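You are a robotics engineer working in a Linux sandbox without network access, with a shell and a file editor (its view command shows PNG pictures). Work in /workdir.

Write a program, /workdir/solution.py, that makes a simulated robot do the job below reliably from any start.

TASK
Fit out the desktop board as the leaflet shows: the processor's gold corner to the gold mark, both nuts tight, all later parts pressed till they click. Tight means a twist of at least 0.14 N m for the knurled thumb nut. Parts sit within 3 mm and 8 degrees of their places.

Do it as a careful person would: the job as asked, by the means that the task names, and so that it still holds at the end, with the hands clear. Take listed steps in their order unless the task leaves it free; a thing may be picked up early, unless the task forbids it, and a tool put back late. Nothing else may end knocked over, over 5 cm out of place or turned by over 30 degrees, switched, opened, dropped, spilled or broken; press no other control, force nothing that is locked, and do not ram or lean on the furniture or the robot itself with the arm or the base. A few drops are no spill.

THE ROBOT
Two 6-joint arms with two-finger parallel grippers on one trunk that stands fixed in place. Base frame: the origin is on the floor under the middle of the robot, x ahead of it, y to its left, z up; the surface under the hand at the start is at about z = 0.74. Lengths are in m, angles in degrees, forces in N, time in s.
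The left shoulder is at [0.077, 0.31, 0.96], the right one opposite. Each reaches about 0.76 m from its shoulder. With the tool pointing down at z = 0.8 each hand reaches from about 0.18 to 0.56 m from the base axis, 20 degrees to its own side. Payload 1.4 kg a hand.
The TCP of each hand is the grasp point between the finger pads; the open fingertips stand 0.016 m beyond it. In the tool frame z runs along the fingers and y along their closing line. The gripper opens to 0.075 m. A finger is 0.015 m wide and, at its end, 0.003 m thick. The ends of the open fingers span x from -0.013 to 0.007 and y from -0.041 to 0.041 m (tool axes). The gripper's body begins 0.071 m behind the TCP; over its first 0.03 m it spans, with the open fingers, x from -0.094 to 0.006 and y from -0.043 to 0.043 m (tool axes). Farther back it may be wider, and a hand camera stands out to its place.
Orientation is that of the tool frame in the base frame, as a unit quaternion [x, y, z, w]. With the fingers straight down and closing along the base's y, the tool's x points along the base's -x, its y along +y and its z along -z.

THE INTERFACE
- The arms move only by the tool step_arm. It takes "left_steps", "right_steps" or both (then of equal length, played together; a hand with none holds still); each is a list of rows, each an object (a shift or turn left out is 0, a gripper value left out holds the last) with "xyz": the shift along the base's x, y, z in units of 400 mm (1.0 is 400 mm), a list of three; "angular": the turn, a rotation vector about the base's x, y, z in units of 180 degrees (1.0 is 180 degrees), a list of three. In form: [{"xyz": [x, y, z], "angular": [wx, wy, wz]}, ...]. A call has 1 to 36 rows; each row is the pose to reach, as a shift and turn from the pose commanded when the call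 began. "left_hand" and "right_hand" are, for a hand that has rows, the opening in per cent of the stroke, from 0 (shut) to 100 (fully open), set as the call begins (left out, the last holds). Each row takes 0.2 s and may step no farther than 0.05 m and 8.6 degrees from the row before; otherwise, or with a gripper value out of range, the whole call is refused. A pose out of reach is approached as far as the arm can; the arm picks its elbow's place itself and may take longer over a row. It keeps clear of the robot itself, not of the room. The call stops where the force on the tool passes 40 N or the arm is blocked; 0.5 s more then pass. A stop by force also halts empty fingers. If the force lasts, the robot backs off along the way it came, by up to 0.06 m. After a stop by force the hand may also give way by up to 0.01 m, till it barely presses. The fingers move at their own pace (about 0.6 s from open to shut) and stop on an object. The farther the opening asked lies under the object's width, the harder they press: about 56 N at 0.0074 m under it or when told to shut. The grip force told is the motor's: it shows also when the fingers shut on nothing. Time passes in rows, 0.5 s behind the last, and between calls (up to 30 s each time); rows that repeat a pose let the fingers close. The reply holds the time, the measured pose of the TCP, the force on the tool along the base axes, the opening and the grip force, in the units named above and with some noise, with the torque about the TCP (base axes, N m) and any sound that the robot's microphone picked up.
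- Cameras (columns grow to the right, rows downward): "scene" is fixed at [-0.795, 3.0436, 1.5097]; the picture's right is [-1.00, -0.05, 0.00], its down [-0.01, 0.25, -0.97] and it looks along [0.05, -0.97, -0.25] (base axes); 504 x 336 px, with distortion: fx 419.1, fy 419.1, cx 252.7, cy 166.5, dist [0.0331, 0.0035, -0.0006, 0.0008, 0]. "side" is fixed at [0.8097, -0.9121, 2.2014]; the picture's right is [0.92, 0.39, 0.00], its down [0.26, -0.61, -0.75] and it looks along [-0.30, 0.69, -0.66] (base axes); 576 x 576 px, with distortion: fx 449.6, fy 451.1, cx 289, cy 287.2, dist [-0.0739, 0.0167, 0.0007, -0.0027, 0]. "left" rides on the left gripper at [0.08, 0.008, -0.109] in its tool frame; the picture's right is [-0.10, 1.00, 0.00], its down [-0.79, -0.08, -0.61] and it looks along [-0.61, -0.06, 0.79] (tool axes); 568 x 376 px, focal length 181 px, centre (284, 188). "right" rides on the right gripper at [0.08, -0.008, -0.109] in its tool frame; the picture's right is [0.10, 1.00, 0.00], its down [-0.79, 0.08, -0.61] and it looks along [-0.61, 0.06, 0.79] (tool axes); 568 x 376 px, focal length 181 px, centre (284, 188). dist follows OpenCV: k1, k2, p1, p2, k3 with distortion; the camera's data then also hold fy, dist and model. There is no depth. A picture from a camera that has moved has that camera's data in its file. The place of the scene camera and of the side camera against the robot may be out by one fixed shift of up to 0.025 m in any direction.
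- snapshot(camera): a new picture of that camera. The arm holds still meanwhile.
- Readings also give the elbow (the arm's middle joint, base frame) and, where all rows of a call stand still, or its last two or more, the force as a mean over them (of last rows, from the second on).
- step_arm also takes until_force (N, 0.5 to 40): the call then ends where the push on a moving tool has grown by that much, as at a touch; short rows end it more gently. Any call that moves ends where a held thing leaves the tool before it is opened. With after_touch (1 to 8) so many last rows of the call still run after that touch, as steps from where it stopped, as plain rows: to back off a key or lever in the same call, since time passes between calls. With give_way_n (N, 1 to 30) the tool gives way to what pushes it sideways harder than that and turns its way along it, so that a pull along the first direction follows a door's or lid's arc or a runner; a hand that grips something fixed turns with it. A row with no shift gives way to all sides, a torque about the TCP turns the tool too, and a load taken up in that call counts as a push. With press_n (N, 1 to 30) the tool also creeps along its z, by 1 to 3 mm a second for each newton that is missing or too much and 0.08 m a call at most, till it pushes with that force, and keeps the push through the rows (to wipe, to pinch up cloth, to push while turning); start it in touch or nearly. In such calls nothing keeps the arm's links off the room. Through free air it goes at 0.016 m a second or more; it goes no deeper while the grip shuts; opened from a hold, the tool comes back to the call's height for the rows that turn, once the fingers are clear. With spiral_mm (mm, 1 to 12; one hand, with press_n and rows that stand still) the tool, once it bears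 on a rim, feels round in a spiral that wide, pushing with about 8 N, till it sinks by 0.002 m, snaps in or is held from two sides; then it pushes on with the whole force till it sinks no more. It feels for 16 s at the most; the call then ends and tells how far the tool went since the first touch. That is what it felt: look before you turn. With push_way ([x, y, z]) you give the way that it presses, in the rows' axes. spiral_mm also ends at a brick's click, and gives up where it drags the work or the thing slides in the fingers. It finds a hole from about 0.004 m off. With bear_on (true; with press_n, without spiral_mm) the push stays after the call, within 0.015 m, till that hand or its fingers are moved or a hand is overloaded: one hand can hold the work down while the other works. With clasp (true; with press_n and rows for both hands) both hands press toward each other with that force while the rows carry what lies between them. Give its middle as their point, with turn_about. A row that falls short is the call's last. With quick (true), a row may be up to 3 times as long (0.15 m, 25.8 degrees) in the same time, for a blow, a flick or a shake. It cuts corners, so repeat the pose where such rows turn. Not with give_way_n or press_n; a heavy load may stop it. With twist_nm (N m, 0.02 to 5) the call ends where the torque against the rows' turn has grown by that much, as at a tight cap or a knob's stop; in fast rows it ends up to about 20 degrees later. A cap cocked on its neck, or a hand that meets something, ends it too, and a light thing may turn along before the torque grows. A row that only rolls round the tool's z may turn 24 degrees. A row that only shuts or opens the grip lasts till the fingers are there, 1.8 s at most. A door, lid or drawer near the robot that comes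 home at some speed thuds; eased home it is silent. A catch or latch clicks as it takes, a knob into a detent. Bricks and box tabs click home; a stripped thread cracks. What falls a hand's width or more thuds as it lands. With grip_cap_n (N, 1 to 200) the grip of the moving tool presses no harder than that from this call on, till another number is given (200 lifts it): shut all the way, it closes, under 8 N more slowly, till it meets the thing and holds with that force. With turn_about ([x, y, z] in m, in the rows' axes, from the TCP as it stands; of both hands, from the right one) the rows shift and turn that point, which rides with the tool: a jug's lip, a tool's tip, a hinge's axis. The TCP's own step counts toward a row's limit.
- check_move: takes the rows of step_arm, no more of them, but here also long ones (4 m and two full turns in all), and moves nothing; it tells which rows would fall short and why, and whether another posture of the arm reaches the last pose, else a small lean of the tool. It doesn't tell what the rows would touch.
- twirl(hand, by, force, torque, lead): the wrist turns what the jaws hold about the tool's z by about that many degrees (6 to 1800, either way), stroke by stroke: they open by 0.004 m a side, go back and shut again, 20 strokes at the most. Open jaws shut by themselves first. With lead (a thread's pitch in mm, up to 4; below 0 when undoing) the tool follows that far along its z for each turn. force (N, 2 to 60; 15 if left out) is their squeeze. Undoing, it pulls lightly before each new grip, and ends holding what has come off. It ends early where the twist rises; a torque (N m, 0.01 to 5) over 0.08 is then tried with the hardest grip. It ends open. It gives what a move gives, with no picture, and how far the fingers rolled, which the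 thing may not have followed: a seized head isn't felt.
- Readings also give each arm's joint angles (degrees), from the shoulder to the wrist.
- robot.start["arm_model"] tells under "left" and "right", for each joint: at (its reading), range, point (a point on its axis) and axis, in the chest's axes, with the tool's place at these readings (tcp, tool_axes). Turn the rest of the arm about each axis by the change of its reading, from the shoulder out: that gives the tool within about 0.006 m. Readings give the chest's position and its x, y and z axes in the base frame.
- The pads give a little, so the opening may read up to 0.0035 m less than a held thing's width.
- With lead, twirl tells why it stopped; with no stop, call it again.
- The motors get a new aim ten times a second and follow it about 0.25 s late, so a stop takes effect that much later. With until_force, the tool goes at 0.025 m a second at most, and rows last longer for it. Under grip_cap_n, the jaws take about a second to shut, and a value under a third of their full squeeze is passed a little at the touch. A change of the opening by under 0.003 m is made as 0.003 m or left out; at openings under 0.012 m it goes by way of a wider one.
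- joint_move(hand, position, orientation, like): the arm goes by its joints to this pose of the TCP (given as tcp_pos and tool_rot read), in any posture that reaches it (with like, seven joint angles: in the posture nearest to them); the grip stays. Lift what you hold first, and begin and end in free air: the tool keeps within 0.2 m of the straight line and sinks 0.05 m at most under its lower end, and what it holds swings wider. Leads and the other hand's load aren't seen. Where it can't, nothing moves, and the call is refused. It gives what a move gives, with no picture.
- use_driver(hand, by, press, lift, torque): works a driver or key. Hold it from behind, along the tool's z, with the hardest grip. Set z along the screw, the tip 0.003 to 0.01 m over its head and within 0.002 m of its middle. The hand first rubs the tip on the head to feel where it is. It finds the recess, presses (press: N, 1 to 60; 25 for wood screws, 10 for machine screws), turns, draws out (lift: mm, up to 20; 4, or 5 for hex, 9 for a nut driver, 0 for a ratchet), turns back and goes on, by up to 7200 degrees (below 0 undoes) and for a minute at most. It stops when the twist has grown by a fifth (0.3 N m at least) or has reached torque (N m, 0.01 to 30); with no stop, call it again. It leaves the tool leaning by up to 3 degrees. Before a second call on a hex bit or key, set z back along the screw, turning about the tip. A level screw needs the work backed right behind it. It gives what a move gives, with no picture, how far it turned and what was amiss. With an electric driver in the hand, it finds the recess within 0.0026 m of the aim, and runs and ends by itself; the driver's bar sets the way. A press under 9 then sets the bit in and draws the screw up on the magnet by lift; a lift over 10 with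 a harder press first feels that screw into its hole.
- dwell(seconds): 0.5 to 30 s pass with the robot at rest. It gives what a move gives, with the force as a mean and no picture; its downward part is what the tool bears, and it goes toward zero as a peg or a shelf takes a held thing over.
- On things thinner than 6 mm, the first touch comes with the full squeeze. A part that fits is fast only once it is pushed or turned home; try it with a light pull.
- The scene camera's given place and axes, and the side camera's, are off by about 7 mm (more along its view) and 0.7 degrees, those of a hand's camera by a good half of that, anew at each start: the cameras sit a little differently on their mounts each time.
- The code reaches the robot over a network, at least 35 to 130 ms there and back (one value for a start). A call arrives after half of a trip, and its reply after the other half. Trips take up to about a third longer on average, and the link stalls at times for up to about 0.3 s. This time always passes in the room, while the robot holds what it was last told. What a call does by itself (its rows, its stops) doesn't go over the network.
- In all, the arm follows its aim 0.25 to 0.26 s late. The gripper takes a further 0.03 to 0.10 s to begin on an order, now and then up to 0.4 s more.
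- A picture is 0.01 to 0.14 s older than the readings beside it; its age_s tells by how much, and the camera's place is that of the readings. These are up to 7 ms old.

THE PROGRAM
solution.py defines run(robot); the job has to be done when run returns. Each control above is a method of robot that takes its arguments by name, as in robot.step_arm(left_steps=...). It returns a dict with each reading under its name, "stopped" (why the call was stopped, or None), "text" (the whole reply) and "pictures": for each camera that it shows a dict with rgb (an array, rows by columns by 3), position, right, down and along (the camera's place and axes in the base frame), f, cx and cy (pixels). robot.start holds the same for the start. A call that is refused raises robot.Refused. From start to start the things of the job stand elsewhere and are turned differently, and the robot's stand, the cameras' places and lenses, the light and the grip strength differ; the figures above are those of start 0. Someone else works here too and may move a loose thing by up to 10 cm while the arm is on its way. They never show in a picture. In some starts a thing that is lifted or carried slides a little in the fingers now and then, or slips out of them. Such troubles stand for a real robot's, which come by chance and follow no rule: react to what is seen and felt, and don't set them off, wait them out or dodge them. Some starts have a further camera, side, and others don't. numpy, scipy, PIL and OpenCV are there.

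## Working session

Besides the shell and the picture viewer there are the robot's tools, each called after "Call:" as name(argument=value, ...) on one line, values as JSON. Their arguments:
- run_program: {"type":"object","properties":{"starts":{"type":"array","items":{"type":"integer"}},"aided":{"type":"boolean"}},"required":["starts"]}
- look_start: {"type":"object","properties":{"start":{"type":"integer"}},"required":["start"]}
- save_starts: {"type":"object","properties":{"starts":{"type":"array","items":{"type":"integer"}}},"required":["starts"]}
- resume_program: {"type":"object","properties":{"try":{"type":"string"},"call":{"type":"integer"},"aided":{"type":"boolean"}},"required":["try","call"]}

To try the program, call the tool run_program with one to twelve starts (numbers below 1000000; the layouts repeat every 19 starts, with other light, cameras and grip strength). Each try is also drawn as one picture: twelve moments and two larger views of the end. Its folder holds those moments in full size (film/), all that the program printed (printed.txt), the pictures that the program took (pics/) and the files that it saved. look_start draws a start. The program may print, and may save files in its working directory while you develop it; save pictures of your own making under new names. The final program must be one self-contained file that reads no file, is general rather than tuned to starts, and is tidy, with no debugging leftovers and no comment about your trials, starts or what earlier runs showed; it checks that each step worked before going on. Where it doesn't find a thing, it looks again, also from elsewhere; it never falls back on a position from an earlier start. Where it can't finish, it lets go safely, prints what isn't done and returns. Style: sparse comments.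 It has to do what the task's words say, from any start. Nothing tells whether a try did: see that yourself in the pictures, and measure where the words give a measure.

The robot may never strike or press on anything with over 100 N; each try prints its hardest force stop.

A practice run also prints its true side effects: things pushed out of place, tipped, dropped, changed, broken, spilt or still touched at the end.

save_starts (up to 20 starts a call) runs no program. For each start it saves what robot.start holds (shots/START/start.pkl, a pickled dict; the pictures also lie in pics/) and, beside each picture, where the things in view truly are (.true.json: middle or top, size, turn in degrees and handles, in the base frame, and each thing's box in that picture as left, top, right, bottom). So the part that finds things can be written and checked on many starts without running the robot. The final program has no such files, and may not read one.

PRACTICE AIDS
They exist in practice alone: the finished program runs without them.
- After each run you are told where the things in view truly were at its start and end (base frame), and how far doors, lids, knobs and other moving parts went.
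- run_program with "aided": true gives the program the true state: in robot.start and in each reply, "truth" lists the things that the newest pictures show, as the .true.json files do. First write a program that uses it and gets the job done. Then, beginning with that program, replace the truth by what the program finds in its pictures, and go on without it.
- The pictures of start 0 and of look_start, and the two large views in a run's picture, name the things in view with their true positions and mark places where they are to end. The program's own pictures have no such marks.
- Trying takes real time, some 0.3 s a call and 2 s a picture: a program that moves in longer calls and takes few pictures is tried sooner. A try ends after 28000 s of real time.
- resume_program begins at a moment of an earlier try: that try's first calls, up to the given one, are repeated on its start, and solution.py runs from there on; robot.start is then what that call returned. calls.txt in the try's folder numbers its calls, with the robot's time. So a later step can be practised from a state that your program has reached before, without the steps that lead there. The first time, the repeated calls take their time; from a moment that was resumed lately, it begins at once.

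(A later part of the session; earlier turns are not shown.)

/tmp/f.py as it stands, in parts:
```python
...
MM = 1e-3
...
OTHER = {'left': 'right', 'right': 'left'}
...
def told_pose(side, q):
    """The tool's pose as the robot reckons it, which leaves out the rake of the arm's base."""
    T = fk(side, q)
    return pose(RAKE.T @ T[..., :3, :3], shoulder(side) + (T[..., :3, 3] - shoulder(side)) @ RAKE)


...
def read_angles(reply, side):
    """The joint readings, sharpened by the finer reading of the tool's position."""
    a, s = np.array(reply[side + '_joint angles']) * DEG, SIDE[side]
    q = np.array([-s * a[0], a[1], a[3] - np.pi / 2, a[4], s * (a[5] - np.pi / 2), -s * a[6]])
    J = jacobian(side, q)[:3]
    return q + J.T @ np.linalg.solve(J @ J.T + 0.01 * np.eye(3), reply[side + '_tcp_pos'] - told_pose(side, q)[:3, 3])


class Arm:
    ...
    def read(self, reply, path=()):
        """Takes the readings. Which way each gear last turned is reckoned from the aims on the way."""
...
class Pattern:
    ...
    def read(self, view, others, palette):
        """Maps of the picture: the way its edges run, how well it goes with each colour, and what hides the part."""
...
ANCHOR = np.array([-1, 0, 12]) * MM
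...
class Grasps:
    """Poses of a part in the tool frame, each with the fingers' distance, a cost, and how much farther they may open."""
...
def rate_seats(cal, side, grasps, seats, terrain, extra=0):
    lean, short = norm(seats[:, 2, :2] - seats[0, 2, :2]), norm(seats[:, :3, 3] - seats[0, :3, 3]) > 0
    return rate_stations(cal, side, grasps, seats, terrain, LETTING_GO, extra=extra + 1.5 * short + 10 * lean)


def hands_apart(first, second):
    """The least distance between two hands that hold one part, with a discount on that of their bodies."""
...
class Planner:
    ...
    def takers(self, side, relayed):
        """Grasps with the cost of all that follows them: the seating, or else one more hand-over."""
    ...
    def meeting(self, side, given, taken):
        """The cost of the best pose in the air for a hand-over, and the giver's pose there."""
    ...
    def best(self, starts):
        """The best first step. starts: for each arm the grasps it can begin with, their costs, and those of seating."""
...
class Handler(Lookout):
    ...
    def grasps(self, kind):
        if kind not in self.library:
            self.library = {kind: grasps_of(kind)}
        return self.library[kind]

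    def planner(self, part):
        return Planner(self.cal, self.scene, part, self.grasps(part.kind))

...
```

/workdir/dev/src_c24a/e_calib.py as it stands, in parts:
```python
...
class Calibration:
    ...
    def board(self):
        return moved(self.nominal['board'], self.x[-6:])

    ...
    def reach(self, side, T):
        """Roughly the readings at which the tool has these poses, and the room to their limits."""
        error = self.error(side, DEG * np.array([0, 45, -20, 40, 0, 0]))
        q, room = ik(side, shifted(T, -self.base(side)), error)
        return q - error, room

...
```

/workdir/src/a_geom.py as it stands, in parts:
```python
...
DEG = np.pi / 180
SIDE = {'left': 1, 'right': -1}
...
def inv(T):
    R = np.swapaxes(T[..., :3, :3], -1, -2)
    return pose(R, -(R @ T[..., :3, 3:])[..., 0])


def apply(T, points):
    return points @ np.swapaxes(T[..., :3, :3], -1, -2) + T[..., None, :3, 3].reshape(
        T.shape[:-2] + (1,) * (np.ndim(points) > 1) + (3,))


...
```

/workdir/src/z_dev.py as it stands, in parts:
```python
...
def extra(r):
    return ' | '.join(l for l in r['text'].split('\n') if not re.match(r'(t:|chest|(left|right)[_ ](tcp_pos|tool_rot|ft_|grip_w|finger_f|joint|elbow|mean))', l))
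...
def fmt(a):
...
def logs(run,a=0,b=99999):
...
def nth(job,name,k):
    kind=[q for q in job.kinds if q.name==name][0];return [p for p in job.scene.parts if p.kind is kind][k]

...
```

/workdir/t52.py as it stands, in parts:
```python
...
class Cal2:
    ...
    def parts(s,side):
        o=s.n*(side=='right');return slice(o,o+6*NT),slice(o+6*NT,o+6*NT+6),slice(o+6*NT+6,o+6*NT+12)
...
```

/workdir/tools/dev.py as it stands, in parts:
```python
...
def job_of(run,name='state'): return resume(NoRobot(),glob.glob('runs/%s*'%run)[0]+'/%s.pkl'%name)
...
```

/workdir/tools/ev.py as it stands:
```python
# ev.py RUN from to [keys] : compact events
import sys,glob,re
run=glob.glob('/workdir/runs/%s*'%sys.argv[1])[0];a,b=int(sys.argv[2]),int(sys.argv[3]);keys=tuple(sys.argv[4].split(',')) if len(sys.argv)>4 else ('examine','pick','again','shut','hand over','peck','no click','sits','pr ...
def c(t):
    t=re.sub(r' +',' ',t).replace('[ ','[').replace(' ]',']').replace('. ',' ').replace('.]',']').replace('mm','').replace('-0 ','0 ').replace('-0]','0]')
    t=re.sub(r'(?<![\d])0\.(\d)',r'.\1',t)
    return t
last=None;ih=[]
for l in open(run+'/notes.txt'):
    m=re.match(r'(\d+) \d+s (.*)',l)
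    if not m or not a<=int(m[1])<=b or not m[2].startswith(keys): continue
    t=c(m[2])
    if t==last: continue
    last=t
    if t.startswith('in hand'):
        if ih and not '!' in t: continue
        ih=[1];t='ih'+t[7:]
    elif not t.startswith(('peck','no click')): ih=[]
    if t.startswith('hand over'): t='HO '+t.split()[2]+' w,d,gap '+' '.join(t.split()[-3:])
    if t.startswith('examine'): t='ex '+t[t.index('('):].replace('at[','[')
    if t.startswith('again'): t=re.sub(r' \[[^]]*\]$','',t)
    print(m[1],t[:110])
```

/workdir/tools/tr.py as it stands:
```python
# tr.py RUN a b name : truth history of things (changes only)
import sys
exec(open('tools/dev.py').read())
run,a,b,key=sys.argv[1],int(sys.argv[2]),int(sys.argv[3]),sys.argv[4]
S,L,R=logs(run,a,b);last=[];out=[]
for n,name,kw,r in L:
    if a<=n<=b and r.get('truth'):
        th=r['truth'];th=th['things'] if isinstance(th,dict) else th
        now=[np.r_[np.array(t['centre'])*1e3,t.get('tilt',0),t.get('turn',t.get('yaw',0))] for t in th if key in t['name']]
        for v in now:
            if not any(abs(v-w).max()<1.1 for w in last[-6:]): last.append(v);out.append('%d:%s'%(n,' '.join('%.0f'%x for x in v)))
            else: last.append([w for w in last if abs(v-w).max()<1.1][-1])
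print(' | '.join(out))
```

```bash
cd /workdir; K='examine,pick,shut,hand over,STUCK,!!,SLIP,lay,plan,next,drag,no way'; python3 tools/ev.py 051_start167 133 236 "$K"; echo; python3 tools/ev.py 051_start163 169 277 "$K"; python3 tools/tr.py 051_start163 100 530 video
```

```text
136 ex ((1.01 .79 .72) (.83 .65 .48)) [699 175 744] z[.72 .69 0] y[.69 -.72 0] E?
136 plan inf False False
136 STUCK the security module lies out of reach
138 ex ((1.00 .78 .77)) [701 176 744] z[.72 .69 .01] y[.69 -.72 0] E?
140 ex ((.80 .71 1)) [657 204 746] z[0 0 1] y[0 1 0] E(-1 0 0 t0/0)
140 plan 9.07 True False
140 pick video card left at[648 262 810] z[.29 -.5 -.81] y[.94 0 .34] 27.0 43.0 25.2
145 shut 17.2 [16.5] 54
147 next [inf] 5.98 True False
149 HO left w,d,gap 1.2 20.0 [12.7]
156 shut .8 [1.2] 55
160 next [.62] .62 False False
164 lay down at[417 19 741] z[-.97 0 .24] y[0 -1 0] at[413 17 741] z[-.97 0 .26] y[0 -1 0]
170 ex ((1.10 .79 .90)) [699 174 744] z[.72 .69 -.03] y[.69 -.72 -.02] E?
170 plan inf False False
170 drag left 62 at[717 168 755] z[.52 -.43 -.73] y[.61 -.42 .68] [-22.9 19.4 0] 15.0
177 dragged [-20.9 15.3 -1.3] [9 -2.4 -1.6]
185 ex ((1.11 .80 .92)) [685 183 744] z[.74 .67 -.03] y[.67 -.74 -.02] E?
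185 plan inf False False
185 pick security module left at[686 194 758] z[.59 -.18 -.79] y[.29 .96 0] 28.9 44.9 9.1
202 shut 27.6 [28.9] 54
206 lay down at[329 -103 744] z[.5 -.87 0] y[-.87 -.5 0] at[327 -100 743] z[.5 -.87 -.01] y[-.87 -.5 .01]
211 ex ((.98 .91 .76) (.82 .56 .66) (.77 .68 .66) (.72 .67 .60)) [323 -101 744] z[.54 -.84 -.02] y[-.84 -.54 .02] 
211 plan 22 True False
211 pick security module right at[326 -106 757] z[-.03 0 -1] y[-.84 -.54 .02] 18.0 27.6 12.0
215 shut 17.2 [18] 55
217 next [inf] inf False False
217 STUCK there is no way to get the security module to its place
220 lay down at[345 -107 744] z[-.87 -.5 0] y[-.5 .87 0] at[341 -110 743] z[-.87 -.5 .02] y[-.5 .87 0]
225 ex ((1.08 .90 .77) (.97 .78 .71) (.91 .82 .61) (.84 .65 .64)) [341 -110 744] z[-.87 -.49 -.04] y[-.49 .87 -.01
225 plan 21 True False
225 pick security module right at[333 -127 759] z[-.05 .16 -.99] y[-.87 -.49 -.04] 19.0 31.8 12.0
229 shut 19.0 [19] 55
231 next [inf] inf False False
231 STUCK there is no way to get the security module to its place
234 lay down at[345 -107 744] z[-.87 -.5 0] y[-.5 .87 0] at[342 -109 745] z[-.87 -.5 .02] y[-.5 .87 0]

173 ex ((1.08 .93 .86) (.81 .62 .63)) [714 116 744] z[-.59 .81 -.04] y[.81 .59 -.01] E?
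175 ex ((.88 .67 1)) [708 254 746] z[0 0 1] y[.01 1 0] E(1 0 0 t0/0)
175 plan 23 True False
175 pick video card left at[699 327 811] z[.46 .16 -.87] y[-.88 .01 -.47] 31.2 47.2 24.1
185 ex ((.84 .86 1)) [710 261 743] z[.36 -.01 .93] y[-.01 1 .01] E(3 6 -3 t21/20)
185 plan inf False False
185 drag left 19.83 at[745 273 814] z[.77 -.03 -.64] y[.63 -.11 .77] [-.12 .01 0] 15.0
190 dragged [-.12 .01 0] [7 -.6 -4.9]
197 ex ((1.06 .96 .74) (.87 .77 .66) (.59 .65 .68) (.65 .62 .66) (.49 .51 .66)) [691 256 764] z[-1 .03 .01] y[.03 
197 plan inf False False
197 STUCK the video card lies out of reach
200 ex ((1.06 .89 .89)) [714 116 744] z[-.59 .8 -.04] y[.8 .59 -.01] E?
200 plan inf False False
200 drag left 71 at[724 121 754] z[.76 .15 -.63] y[-.65 .15 -.75] [-53.1 14.3 0] 15.0
205 dragged [-48.8 14.6 4.8] [9.2 -2.2 -3.8]
213 ex ((1.03 .94 .87) (.84 .84 .63)) [684 128 744] z[-.65 .76 0] y[.76 .65 .02] E?
213 plan 31 True False
213 pick security module left at[669 146 755] z[.43 -.48 -.77] y[.76 .65 .02] 18.0 26.0 12.0
226 shut 16.9 [18] 51
228 next [inf] 27 True False
230 HO left w,d,gap 24.0 22.0 [3.9]
234 shut 23.0 [24] 52
238 next [inf] 20 True False
240 HO right w,d,gap 19.2 22.0 [2.2]
253 shut 21.6 [19.2] 52
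257 next [inf] inf False False
257 STUCK there is no way to get the security module to its place
261 lay down at[396 -53 749] z[-.87 -.5 0] y[0 0 1] at[393 -57 748] z[-.87 -.5 .02] y[.02 .01 1]
266 ex ((1.04 .95 .64) (1.02 .94 .56) (.88 .86 .53) (.79 .87 .49)) [394 -57 749] z[-.88 -.48 0] y[-.01 .01 -1] E?
266 plan 19.77 True False
266 pick security module right at[382 -59 761] z[-.01 .01 -1] y[-.88 -.48 0] 24.0 40.0 15.6
270 shut 23.0 [24] 52
272 next [inf] inf False False
272 STUCK there is no way to get the security module to its place
275 lay down at[392 1 749] z[-.5 -.87 0] y[0 0 -1] at[389 -1 748] z[-.5 -.87 .02] y[-.01 -.02 -1]
100:700 261 781 0 -90 | 176:704 262 782 6 -90 | 181:712 262 782 20 -90 | 190:656 262 757 90 -91
```

```bash
cd /workdir; python3 tools/ev.py 051_start163 175 184 'pick,again,arrive,shut,!!,board'; sed -n 76,192p src/c_models.py | grep -n -A12 "def security\|def start_button\|def video_card\|def wireless" | cut -c1-190; python3 tools/shots.py 051_start163 3 2 175f 178f 181f 183f 185f; grep -l "pick video card" runs/04[4-9]*/notes.txt | while read f; do n=$(echo $f | sed 's/.*start\([0-9]*\).*/\1/'); if [ $((n%19)) = 11 ]; then echo $f; grep -A8 "pick video card" $f | grep "pick\|shut\|again\|arrive" | cut -c1-150; fi; done
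```

```text
175 board .80 285 [-.2 -1.3 1.5 -.1 0 -.1] 1
175 pick video card left at[699 327 811] z[.46 .16 -.87] y[-.88 .01 -.47] 31.2 47.2 24.1
177 board .00 0 [0 0 0 0 0 0] 2
177 again .90/.80/1.0! [2.2 6.5 .6 .9 4.5 .9] E(2 5 0 t5/6)
178 arrive [5.9 79.3 16.2]
180 board .00 0 [0 0 0 0 0 0] 2
180 again .90/.87/1.0! [2.9 4.8 1.2 .3 -1.3 0] E(2 3 1 t1/0)
181 arrive [1.5 -2.9 4.4]
183 board .00 0 [0 0 0 0 0 0] 2
183 again .72/.65/1.0! [16.3 5.7 -3.8 2.7 7.2 2.2] E(9 3 -4 t8/20)
71:def wireless():
72-    return module(9, 30, 32, 22, SILVER) + [disc((0, y), 4, (32, 35), GOLD, sides=8) for y in (-8, 8)]
73-
74-
75:def start_button():
76-    return module(12.5, 20, 20, 14, (210, 170, 30)) + [disc((0, 0), 11, (20, 22), BLACK)]
77-
78-
79:def security():
80-    return module(8, 18, 24, 14, (110, 70, 150))
81-
82-
83-def buzzer():
84-    return [disc((0, 0), 12, (0, 16), BLACK, sides=16), disc((0, 0), 2.5, (0, 16.1), SILVER, 2, False, 8)]
85-
86-
87-def network_card():
88-    return [box(2, (-46, 22), (5, 48), GREEN), box(2, (-13, -7.4), (0, 5), GOLD), box(2, (-4.2, 13), (0, 5), GOLD),
89-            box((-15, 1), (-47, -45.8), (4.5, 54), SILVER), box((-15, -1), (-45.8, -30), (6, 20), SILVER),
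90-            box((-13, -1), (-3, 15), (8, 26), BLACK)]
91-
--
93:def video_card():
94-    solids = [box(2, (-65.5, 80.4), (5, 66.5), (60, 64, 64)), box((-15.5, -1), (-56, 74.5), (6.5, 63.3), BLACK),
95-              box((-16, 1), (-66.6, -65.4), (4.5, 70), SILVER), box((-12.3, -3.5), (-49, 68.5), (30, 63.6), (95, 180, 120), hard=False),
96-              box(2, (-42.4, -26), (0, 5), GOLD), box(2, (-22.5, 42.4), (0, 5), GOLD)]
97-    return solids + [disc((y, 34), 16, (-15.7, -2), (75, 125, 85), 0, False) for y in (-22.5, 43.5)]
98-
99-
100-FINGER = ((14.6, -7, 0.05, 2.7), (-12.2, -30.5, 0.85, 7.5), (-54, -67.6, 3.5, 24.7), (-62, -75, 3.8, 25))
101-
102-
103-def fingers(opening):
104-    """Both fingers in the tool frame, from sections that give z, the back's x, and the inner and outer y."""
105-    sections = [[((back, 5.5), s * (opening / MM / 2 + np.array([inner, outer])), z) for z, back, inner, outer in FINGER]
```

View /workdir/v/a.png

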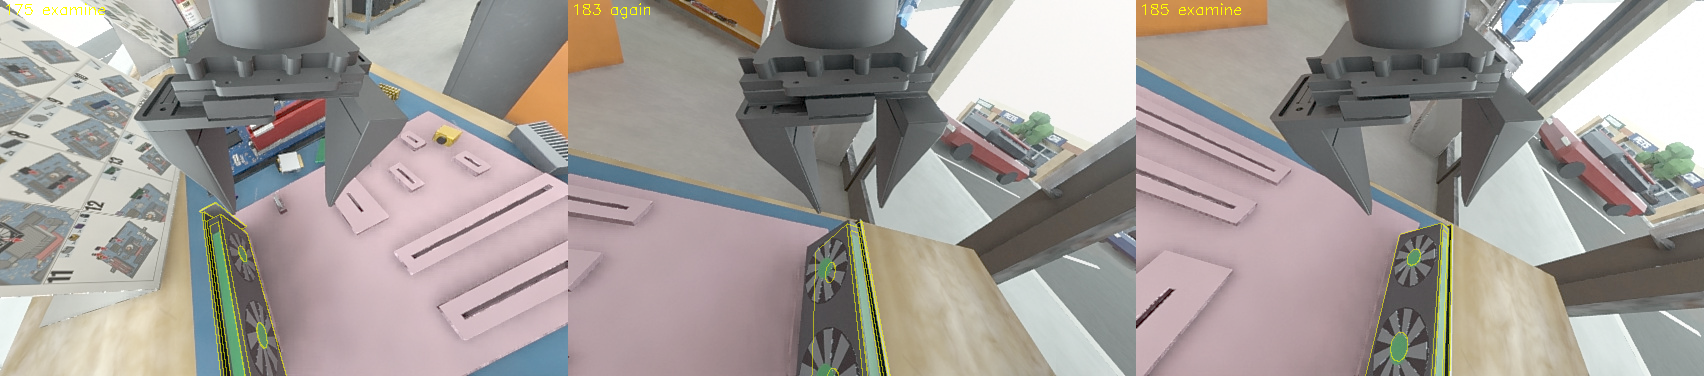

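```bash
cd /workdir; grep -n -B1 -A6 "^def module" src/c_models.py; cat > t173.py <<'E'
exec(open('tools/dev.py').read())
import time
for run,st,name in (('051_start167','after_memory_stick1','security module'),('051_start163','after_memory_stick1','security module'),('049_start138','after_memory_stick1','security module'),('051_start167','after_buzzer','start button')):
    job=job_of(run,st);part=nth(job,name,0)
    pl=job.planner(part);print(run,job.scene.board[:3,3]*1e3,[(s,np.isfinite(e).sum(),e.min()) for s,e in pl.ends.items()],len(pl.grasps))
    for s in SIDE:
        k=np.argsort(pl.ends[s]);k=k[np.isfinite(pl.ends[s][k])];last=[]
        for i in k:
            c,j=rate_seats(job.cal,s,pl.grasps[[i]],pl.seats,pl.terrain);Ti=pl.seats[j[0]]@inv(pl.grasps.G[i])
            if any(abs(Ti[:3,:3]-L[:3,:3]).max()<.2 for L in last): continue
            last.append(Ti);print('    ',s,fmt(Ti),'%.1f (%.1f) w%.0f room %.1f'%(pl.ends[s][i],pl.grasps.cost[i],pl.grasps.width[i]*1e3,job.cal.reach(s,Ti)[1]/DEG),fmt(apply(inv(pl.grasps.G[i]),ANCHOR)))
            if len(last)>5: break
E
(ulimit -v 3000000; timeout 250 python3 -u t173.py 2>&1 | tail -50); grep -n "def reach" -A22 src/e_calib.py; grep -n "^def ik" -A28 src/a_geom.py; grep -n "^LOW\|^HIGH" src/*.py
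```

```text
141-
142:def module(width, length, top, tongue, colour):
143-    return [box(width, length, (5, top), colour), box(2.2, tongue, (0, 5), GOLD)]
144-
145-
146-def wireless():
147-    return module(9, 30, 32, 22, SILVER) + [disc((0, y), 4, (32, 35), GOLD, sides=8) for y in (-8, 8)]
148-
051_start167 [561.11 -74.66 754.65] [('left', np.int64(24), np.float64(4.346206116866874)), ('right', np.int64(0), np.float64(inf))] 10616
     left at[659  -4 777] z[ 0.63 -0.44 -0.64] y[ 0.57  0.82 -0.  ] 4.3 (2.7) w19 room 7.2 [ 1.8 -1.  14.5]mm
051_start163 [611.47 -22.67 754.86] [('left', np.int64(8), np.float64(9.662326339478373)), ('right', np.int64(0), np.float64(inf))] 10616
     left at[707  49 779] z[ 0.67 -0.47 -0.57] y[0.57 0.82 0.  ] 9.7 (5.0) w19 room 2.0 [ 0.  0. 17.]mm
049_start138 [561.64 -74.64 754.73] [('left', np.int64(40), np.float64(4.112597394180106)), ('right', np.int64(0), np.float64(inf))] 10616
     left at[659  -4 777] z[ 0.63 -0.44 -0.64] y[ 0.57  0.82 -0.  ] 4.1 (2.7) w19 room 8.5 [ 1.8 -1.  14.5]mm
051_start167 [561.11 -74.66 754.65] [('left', np.int64(176), np.float64(1.8644738179366196)), ('right', np.int64(2), np.float64(8.348893430656702))] 11434
     left at[615  23 783] z[ 0.64  0.   -0.77] y[-0.  1.  0.] 1.9 (0.9) w20 room 9.0 [-0.  -0.  18.5]mm
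     left at[620  25 778] z[ 0.52 -0.24 -0.82] y[ 0.42  0.91 -0.  ] 4.1 (2.7) w23 room 4.6 [ 3.9 -1.8 12.5]mm
     left at[618  27 781] z[ 0.63 -0.44 -0.64] y[ 0.57  0.82 -0.  ] 5.9 (4.3) w22 room 27.5 [ 3.2 -2.2 18.5]mm
     right at[619  22 783] z[ 0.58  0.27 -0.77] y[-0.42  0.91  0.  ] 8.3 (3.9) w23 room 1.8 [ 3.9  1.9 18.5]mm
73:    def reach(self, side, T):
74-        """Roughly the readings at which the tool has these poses, and the room to their limits."""
75-        error = self.error(side, DEG * np.array([0, 45, -20, 40, 0, 0]))
76-        q, room = ik(side, shifted(T, -self.base(side)), error)
77-        return q - error, room
78-
79-    def readings(self, side, T, lag=np.zeros(6)):
80-        true = q = ik(side, shifted(T, -self.base(side)))[0]
81-        for _ in range(3):
82-            q = true - self.error(side, q, lag)
83-        return q
84-
85-    def camera_model(self, side, q, terms):
86-        """Cameras, and how the board's apparent pose depends on the unknowns and on the joints."""
87-        joints, base, mount = self.columns(side)
88-        tools, origins, axes = chain(side, q + terms @ self.x[joints])
89-        cameras, centre = shifted(tools, self.x[base]) @ self.mount(side), self.board[:3, 3]
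90-        by_joint = np.concatenate([np.cross(axes, centre - self.x[base] - origins), axes], 2).transpose(0, 2, 1)
91-        axes = np.zeros((len(q), 6, 6))
92-        axes[:, :3, :3] = axes[:, 3:, 3:] = cameras[:, :3, :3]
93-        J = np.zeros((len(q), 6, len(self.x)))
94-        J[..., joints], J[..., mount] = by_joint @ terms, carry(centre - cameras[:, :3, 3]) @ axes
95-        J[:, :3, base], J[..., -6:] = np.eye(3), -np.eye(6)
129:def ik(side, T, error=np.zeros(6)):
130-    """Joint angles, and how far their readings are from the nearest limit, which is negative out of reach."""
131-    R = RAKE.T @ T[..., :3, :3] @ TOOL.T
132-    w = (T[..., :3, 3] - shoulder(side)) @ RAKE - R @ LINKS[5]
133-    base = np.arctan2(w[..., 1], w[..., 0])
134-    R = rz(-base) @ R
135-    pitch = np.arctan2(-R[..., 2, 0], R[..., 0, 0])
136-    x = np.hypot(w[..., 0], w[..., 1]) - LINKS[0, 0] - LINKS[3, 0] * np.cos(pitch)
137-    z = w[..., 2] + LINKS[3, 0] * np.sin(pitch)
138-    a, b = norm(LINKS[1]), norm(LINKS[2])
139-    cosine = (x * x + z * z - a * a - b * b) / (2 * a * b)
140-    bend = np.arccos(np.clip(cosine, -1, 1))
141-    upper = np.arctan2(x, z) - np.arctan2(b * np.sin(bend), a + b * np.cos(bend))
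142-    straight = np.arctan2(LINKS[2, 0], LINKS[2, 2])
143-    elbow = bend - straight
144-    q = np.stack([base, upper, elbow, pitch - upper - elbow, np.arcsin(np.clip(R[..., 1, 0], -1, 1)),
145-                  np.arctan2(-R[..., 1, 2], R[..., 1, 1])], -1)
146-    room = np.minimum(q - error - LOW, HIGH + error - q)
147-    room[..., 2] = np.minimum(np.cos(LOW[2] + error[2] + straight) - cosine, HIGH[2] + error[2] - elbow)
148-    return q, room.min(-1)
149-
150-
151-def pointing(yaw=0.0, tilt=0.0, roll=0.0):
152-    """Tool axes: fingers down, leaned by tilt toward the heading yaw, and rolled."""
153-    return rz(yaw) @ ry(-tilt) @ np.diag([-1., 1, -1]) @ rz(roll)
154-
155-
156-def weight_torque(side, q):
157-    T, origins, axes = chain(side, q)
src/a_geom.py:94:LOW = np.array([-140, -88, -60, -88, -88, -118]) * DEG
src/a_geom.py:95:HIGH = np.array([140, 118, 66, 88, 88, 118]) * DEG
```

```bash
cd /workdir; cat > t174.py <<'E'
exec(open('tools/dev.py').read())
import time
CASES=(('051_start167','after_memory_stick1',217,17.2),('051_start167','after_memory_stick1',231,19),('051_start163','after_memory_stick1',257,19.2),('051_start163','after_memory_stick1',272,24))
for run,st,n,w in CASES:
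    job=job_of(run,st);part=nth(job,'security module',0);S,L,R=logs(run,n,n)
    c,name,v,show=[s for s in S if s[0]==n and s[1]=='in hand'][0];G=inv(v['tool'])@show[0][1];side=v['side']
    if '167' in run: job.scene.parts[-1].T=None
    pl=job.planner(part);g=Grasps(G[None],np.array([w*MM]),np.zeros(1),np.array([.016]))
    print(run,n,side,'tool in part',fmt(inv(G)),fmt(apply(inv(G),ANCHOR)))
    for rel in (False,True):
        tk,af=pl.takers(OTHER[side],rel)
        if not len(tk): print('  none',rel);continue
        gg=g[np.zeros(len(tk),int)];gap=hands_apart(gg,tk);fac=(gg.G[:,2,:3]*tk.G[:,2,:3]).sum(1)
        k=np.argsort(-gap)[:6];print('  ',rel,len(tk),(gap[k]*1e3).round(1),fac[k].round(2),af[k].round(1),[round(pl.meeting(side,g,tk[[i]])[0],1) for i in k])
    t=time.time();s=pl.best({side:(g,np.zeros(1),np.array([np.inf]))});print('   best',s.cost,'%.1fs'%(time.time()-t))
E
(ulimit -v 3000000; timeout 250 python3 -u t174.py 2>&1 | tail -50); for r in 049_start138 049_start146 051_start153; do grep -A200 "===== security" runs/$r/notes.txt | sed '/===== buzz/q' | grep " plan\| next\|hand over\| pick\|lay down" | cut -c1-220; echo; done
```

```text
051_start167 217 right tool in part at[13  0  6] z[-1.    0.   -0.05] y[0. 1. 0.] [ 1.  -0.2  4.6]mm
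   False 24 [ 1.4  1.4 -1.3 -1.6 -1.9 -1.9] [-0.61  0.67 -0.61  0.67  0.7  -0.64] [12.3 12.3  9.7  9.8  7.7  7.7] [np.float64(0.8), inf, np.float64(0.8), inf, inf, np.float64(0.7)]
  none True
   best inf 0.0s
051_start167 231 right tool in part at[ 12 -12  14] z[-0.99  0.17 -0.  ] y[0. 0. 1.] [ 0.6 -9.2 14.1]mm
   False 24 [ 0.7  0.7  0.5 -0.7 -0.9 -1.6] [-0.74 -0.74 -0.74 -0.68 -0.74 -0.69] [ 7.9 10.4  7.7  8.6  6.5  4.3] [np.float64(0.8), np.float64(0.8), np.float64(0.8), np.float64(0.5), np.float64(0.8), np.float64(0.7)]
  none True
   best inf 0.0s
051_start163 257 right tool in part at[-4 13 12] z[ 0.09 -1.   -0.02] y[-0.01 -0.02  1.  ] [-3.7  0.6 12.1]mm
   False 8 [  1.5   1.2   1.2   0.8  -9.3 -10.9] [-0.52 -0.52 -0.52 -0.52  0.54  0.54] [12.8 10.1  9.7 10.7  9.7 10.7] [np.float64(0.4), np.float64(0.4), np.float64(0.4), np.float64(0.4), inf, inf]
  none True
   best inf 0.0s
051_start163 272 right tool in part at[  3 -12  12] z[-0.03  1.    0.  ] y[ 0. -0.  1.] [ 3.7  0.3 12.1]mm
   False 8 [  2.1   1.5   0.9   0.2 -11.  -11.7] [-0.49 -0.49 -0.49 -0.49  0.49  0.49] [12.8 10.1  9.7 10.7  9.7 10.7] [np.float64(0.4), np.float64(0.4), np.float64(0.4), np.float64(0.4), np.float64(1.7), np.float64(1.7)]
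  none True
   best inf 0.0s
795 2025s plan 17.91 True False
795 2025s pick security module right at[ 402 -102  756] z[ 0.1  -0.16 -0.98] y[ 0.8   0.6  -0.01] 18.0mm 34.0mm 12.0mm
804 2047s next [inf] 15.92 True False
806 2052s hand over right at[391  11 887] z[-0.25  0.85 -0.46] y[0.88 0.4  0.26] at[380  34 901] z[ 0.2  -0.78 -0.6 ] y[ 0.94 -0.02  0.33] 19.5mm 18.0mm [0.9]mm
814 2072s next [2.84] 2.84 False False

1319 3063s plan 9.15 True False
1319 3063s pick video card left at[648 261 809] z[ 0.43 -0.43 -0.8 ] y[ 0.88 -0.    0.47] 31.2mm 47.2mm 25.5mm
1326 3081s next [inf] 6.03 True False
1328 3086s hand over left at[361  33 866] z[ 0.22 -0.58 -0.79] y[ 0.35  0.8  -0.49] at[466 -28 873] z[ 0.2   0.41 -0.89] y[-0.92  0.38 -0.03] 1.2mm 20.0mm [7.6]mm
1336 3105s next [0.85] 0.85 False False
1339 3116s lay down at[ 327 -191  741] z[1. 0. 0.] y[0. 1. 0.] at[ 325 -191  742] z[ 1.   -0.01 -0.01] y[ 0.01  1.   -0.01]
1344 3128s plan inf False False
1360 3185s plan inf False False
1374 3224s plan inf False False
1390 3276s plan inf False False
1406 3325s plan inf False False
1421 3374s plan 28 True False
1421 3374s pick security module left at[650  81 755] z[ 0.44 -0.54 -0.72] y[0.8  0.6  0.03] 18.0mm 26.0mm 12.2mm
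1433 3403s next [inf] 24 True False
1435 3413s hand over left at[371   4 921] z[-0.28 -0.84 -0.46] y[-0.93  0.35 -0.07] at[364 -11 942] z[ 0.31  0.72 -0.63] y[-0.94  0.35 -0.07] 18.0mm 14.0mm [4.1]mm
1452 3446s next [inf] 15.96 True False
1454 3451s hand over right at[438  32 925] z[-0.2   0.91 -0.36] y[0.48 0.41 0.78] at[422  60 928] z[ 0.11 -0.97 -0.19] y[ 0.32 -0.15  0.93] 19.1mm 18.0mm [4.3]mm
1462 3472s next [3.01] 3.01 False False

114 284s plan 24 True False
114 284s pick security module left at[434 132 761] z[ 0.03  0.06 -1.  ] y[-0.89  0.45 -0.  ] 18.0mm 34.0mm 11.3mm
123 304s next [inf] 22 True False
125 308s hand over left at[407  80 865] z[ 0.11 -0.12 -0.99] y[-0.62  0.77 -0.17] at[396  57 856] z[ 0.11  0.98 -0.17] y[ 0.05 -0.18 -0.98] 8.0mm 20.0mm [6.6]mm
133 331s next [inf] 15.85 True False
136 340s hand over right at[461  25 938] z[ 0.85  0.23 -0.48] y[0.36 0.43 0.83] at[474  48 932] z[ 0.02 -0.92 -0.4 ] y[-0.93  0.13 -0.35] 19.1mm 18.0mm [3.8]mm
147 364s next [2.67] 2.67 False False
```

```bash
cd /workdir; cat t160.py; python3 t160.py 051_start163 173 182 left | cut -c1-260; grep "^17[4-9] " runs/051_start163/calls.txt | cut -c1-200; sed -n 1,96p src/g_terrain.py
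```

```text
import sys
exec(open('tools/dev.py').read())
run,a,b=sys.argv[1],int(sys.argv[2]),int(sys.argv[3])
S,L,R=logs(run,a,b)
for n,name,kw,r in L:
    if a<=n<=b and name!='snapshot':
        print(n,name,{k:v for k,v in kw.items()},*[(s[0],(np.array(r[s+'_tcp_pos'])*1e3).round().astype(int),quat_axes(r[s+'_tool_rot'])[:,2].round(2) if 'quat_axes' in globals() else np.round(r[s+'_tool_rot'],2),np.round(r[s+'_ft_force']).astype(int),round(r[s+'_grip_width']*1e3)) for s in sys.argv[4].split(',')])
174 step_arm {'left_hand': 100.0} ('l', array([630, 228, 829]), array([0.78, 0.6 , 0.08, 0.12]), array([-12,   3,   0]), 75)
176 step_arm {'left_hand': 62.88102020819982} ('l', array([668, 326, 796]), array([ 0.71, -0.68,  0.08, -0.16]), array([-13,  -2,   0]), 47)
178 step_arm {} ('l', array([642, 331, 766]), array([ 0.72, -0.69,  0.03, -0.12]), array([-12,   1,  13]), 47)
179 step_arm {} ('l', array([641, 328, 774]), array([ 0.72, -0.68,  0.03, -0.12]), array([-11,  -1,   1]), 47)
181 step_arm {} ('l', array([706, 333, 809]), array([ 0.7 , -0.66,  0.14, -0.23]), array([2, 1, 3]), 47)
182 step_arm {} ('l', array([703, 335, 844]), array([ 0.7 , -0.66,  0.14, -0.23]), array([-1,  0, -4]), 47)
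174 400.9 s step_arm
175 400.9 s snapshot
176 412.6 s step_arm
177 412.6 s snapshot
178 417.1 s step_arm
179 420.1 s step_arm


# ---------------------------------------------------------------- room for the hands

class Terrain:
    """The height of everything on the table and of the robot's trunk, and how far points are from it."""

    CORNER, PITCH, SHAPE = np.array([0.08, -0.8]), 0.0015, (620, 1040)
    RADII = np.array([0, 1.5, 3, 4.5, 7.5, 12, 18, 24, 33, 45]) * MM

    def __init__(self, things, level=TABLE_Z):
        height = np.full(self.SHAPE, level, np.float32)
        bodies = [apply(T, s.corners) for model, T in things for s in model.solids if s.hard] + [s.corners for s in TRUNK]
        for corners in sorted(bodies, key=lambda c: c[:, 2].max()):
            if corners[:, 2].max() > level:
                outline = cv2.convexHull(np.round((corners[:, 1::-1] - self.CORNER[::-1]) / self.PITCH * 16).astype(np.int32))
                cv2.fillConvexPoly(height, outline, float(corners[:, 2].max()), shift=4)
        levels = [height]
        for step in np.round(np.diff(self.RADII) / self.PITCH).astype(int):
            levels.append(cv2.dilate(levels[-1], cv2.getStructuringElement(cv2.MORPH_ELLIPSE, (2 * step + 1,) * 2)))
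        self.levels = np.stack(levels, -1)
        self.reach = np.r_[0, (self.RADII[1:] + self.RADII[:-1]) / 2].astype(np.float32)

    def height(self, points, level=0):
        cells = np.clip(np.round((points[..., :2] - self.CORNER) / self.PITCH).astype(int), 0, np.subtract(self.SHAPE, 1))
        return self.levels[cells[..., 0], cells[..., 1], level]

    def distance(self, points):
        """Negative within things."""
        if points.size > 300000:
            return np.concatenate([self.distance(half) for half in np.array_split(points, 2)])
        above = points[..., 2:].astype(np.float32) - self.height(points, slice(None))
        beside = np.hypot(self.reach, np.maximum(above, 0)).min(-1)
        return np.where(above[..., 0] < 0, above[..., 0], np.minimum(beside, self.RADII[-1]))

    def clearance(self, poses, balls):
        """The least distance of balls, given as x, y, z and radius, at each of the poses."""
        return (self.distance(apply(poses, balls[..., :3])) - balls[..., 3]).min(-1)

    def headroom(self, poses, balls):
        """As clearance, but allowing for things that lie on the table unknown."""
        points = apply(poses, balls[..., :3])
        return (np.minimum(self.distance(points), points[..., 2] - TABLE_Z - 0.025) - balls[..., 3]).min(-1)


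def finger_outline():
    """Points on both shut fingers from the tips upward, then more on their edges."""
    z, back, inner, outer = np.array(FINGER)[::-1].T
    points = []
    for k, level in enumerate((15.5, 11, 7, 2, -4, -12, -21, -31, -42, -54, -8, -16.5, -26, -36.5, -48)):
        rear = np.interp(level, z, back)
        for x in np.linspace(rear, 5.5, 3 + int(-rear / 22) if k < 10 else 2):
            for y in (np.interp(level, z, inner), np.interp(level, z, outer))[7 < level < 15:]:
                points += [(x, s * y, level, level < 0) for s in (1, -1)]
    return np.array(points) * MM


def body_outline():
    """The gripper's body, the camera with its bracket, and the wrist."""
    points = [(x, y, -71, 0) for x in np.linspace(-94, 6, 6) for y in np.linspace(-43, 43, 5)]
    points += [(x, y, -101, 0) for x in (-94, -44, 6) for y in (-44, 0, 44)]
    points += [(87, 0, -118, 19), (62, 0, -133, 10), (35, 0, -149, 10), (8, 0, -160, 14)]
    points += [(-44 + 24 * np.cos(a), 24 * np.sin(a), z, 16) for a in np.arange(6) * np.pi / 3 for z in (-125, -165, -200)]
    return np.array(points) * MM


LINK_RADIUS = 0.05
FINGER_BALLS, BODY_BALLS = finger_outline(), body_outline()
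SLIDER_BALLS = MM * np.array([(x, y, z, 0) for x in (-78, -50, -22, 6) for y in (-26, 26) for z in (-62, -76)])


def opened(balls, opening):
    return balls + np.sign(balls) * (0, 0.5, 0, 0) * np.asarray(opening)[..., None, None]


def hand_balls(opening):
    return np.vstack([opened(FINGER_BALLS, opening), opened(SLIDER_BALLS, opening), BODY_BALLS])


def hand_distance(points, opening, slack=0):
    """How far points in the tool frame are from the fingers, which may open by slack, and from the rest of the hand."""
    x, y, z = np.moveaxis(points, -1, 0) / np.float32(MM)
    y = abs(y)
    gap = y - opening / MM / 2
    outer = np.maximum(5.3 - 0.18 * z, 2.5 - 0.41 * z) + slack / MM / 2
    finger = np.max([x - 5.5, 0.66 * z - 0.75 * x - 14.9, z - 15, -76 - z, -gap, gap - outer], 0)
    body = np.max([x - 14, -94 - x, np.minimum(y - 44, gap - 26 - slack / MM / 2), z + 60, -230 - z], 0)
    camera = np.max([x - 106, -x, y - 20, z + 99, -175 - z], 0)
    return finger * MM, np.minimum(body, camera) * MM


def link_balls(side, q):
    """Balls of LINK_RADIUS along the upper arm and the forearm."""
    origins = chain(side, q)[1]
    return np.stack([origins[..., j, :] * (1 - t) + origins[..., j + 1, :] * t
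                     for j in (1, 2) for t in (0.25, 0.5, 0.75, 1)] + [origins[..., 4, :]], -2)
```

```bash
cd /workdir; cat > t175.py <<'E'
exec(open('tools/dev.py').read())
S,L,R=logs('051_start163',170,185)
for r in R:
    if 170<=r[-1]<=185: print(r[-1],r[0],'goal',r[1]/DEG,'q',r[2]/DEG,'aim',r[4]/DEG, told_pose('left',r[4])[:3,3])
for n,name,kw,r in L:
    if 172<=n<=184 and name!='snapshot': print(n,read_angles(r,'left')/DEG,r['left_joint angles'],r['stopped'],extra(r))
E
(ulimit -v 3000000; timeout 250 python3 -u t175.py 2>&1 | tail -50)
```

```text
178 left goal [  5.41  82.43 -77.18  60.58   5.89 -86.44] q [  5.73  78.97 -63.71  61.91   5.71 -85.8 ] aim [  5.03  83.95 -61.5   59.54   6.53 -85.78] [0.62 0.32 0.71]
181 left goal [  5.76  71.72 -53.72  41.9    4.35 -85.77] q [  5.53  72.87 -55.03  41.38   4.81 -86.3 ] aim [  5.22  73.97 -53.68  40.14   5.07 -86.76] [0.7  0.33 0.79]
172 [-19.11  66.76 -40.12  17.2  -22.6   89.8 ] [19.1, 66.8, 0.0, 49.9, 17.2, 67.4, -89.8] None stops so far: 5
174 [-11.03  60.33 -39.3   51.88  -1.91  93.7 ] [11.0, 60.3, 0.0, 50.7, 51.9, 88.1, -93.7] None stops so far: 5
176 [  5.37  75.61 -61.78  56.32   4.39 -86.2 ] [-5.4, 75.6, 0.0, 28.2, 56.3, 94.4, 86.2] None stops so far: 5
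178 [  5.73  78.97 -63.71  61.91   5.71 -85.8 ] [-5.7, 79.0, 0.0, 26.3, 61.9, 95.7, 85.8] None stops so far: 5
179 [  5.37  78.29 -64.23  63.57   5.89 -87.11] [-5.4, 78.3, 0.0, 25.8, 63.6, 95.9, 87.1] None stops so far: 5
181 [  5.53  72.87 -55.03  41.38   4.81 -86.3 ] [-5.5, 72.9, 0.0, 35.0, 41.4, 94.8, 86.3] None stops so far: 5
182 [  5.86  70.61 -58.43  47.05   4.39 -85.71] [-5.9, 70.6, 0.0, 31.6, 47.1, 94.4, 85.7] None stops so far: 5
184 [   6.07   53.09  -21.59   25.31    1.09 -100.1 ] [-6.1, 53.1, 0.0, 68.4, 25.3, 91.1, 100.1] None stops so far: 5
```

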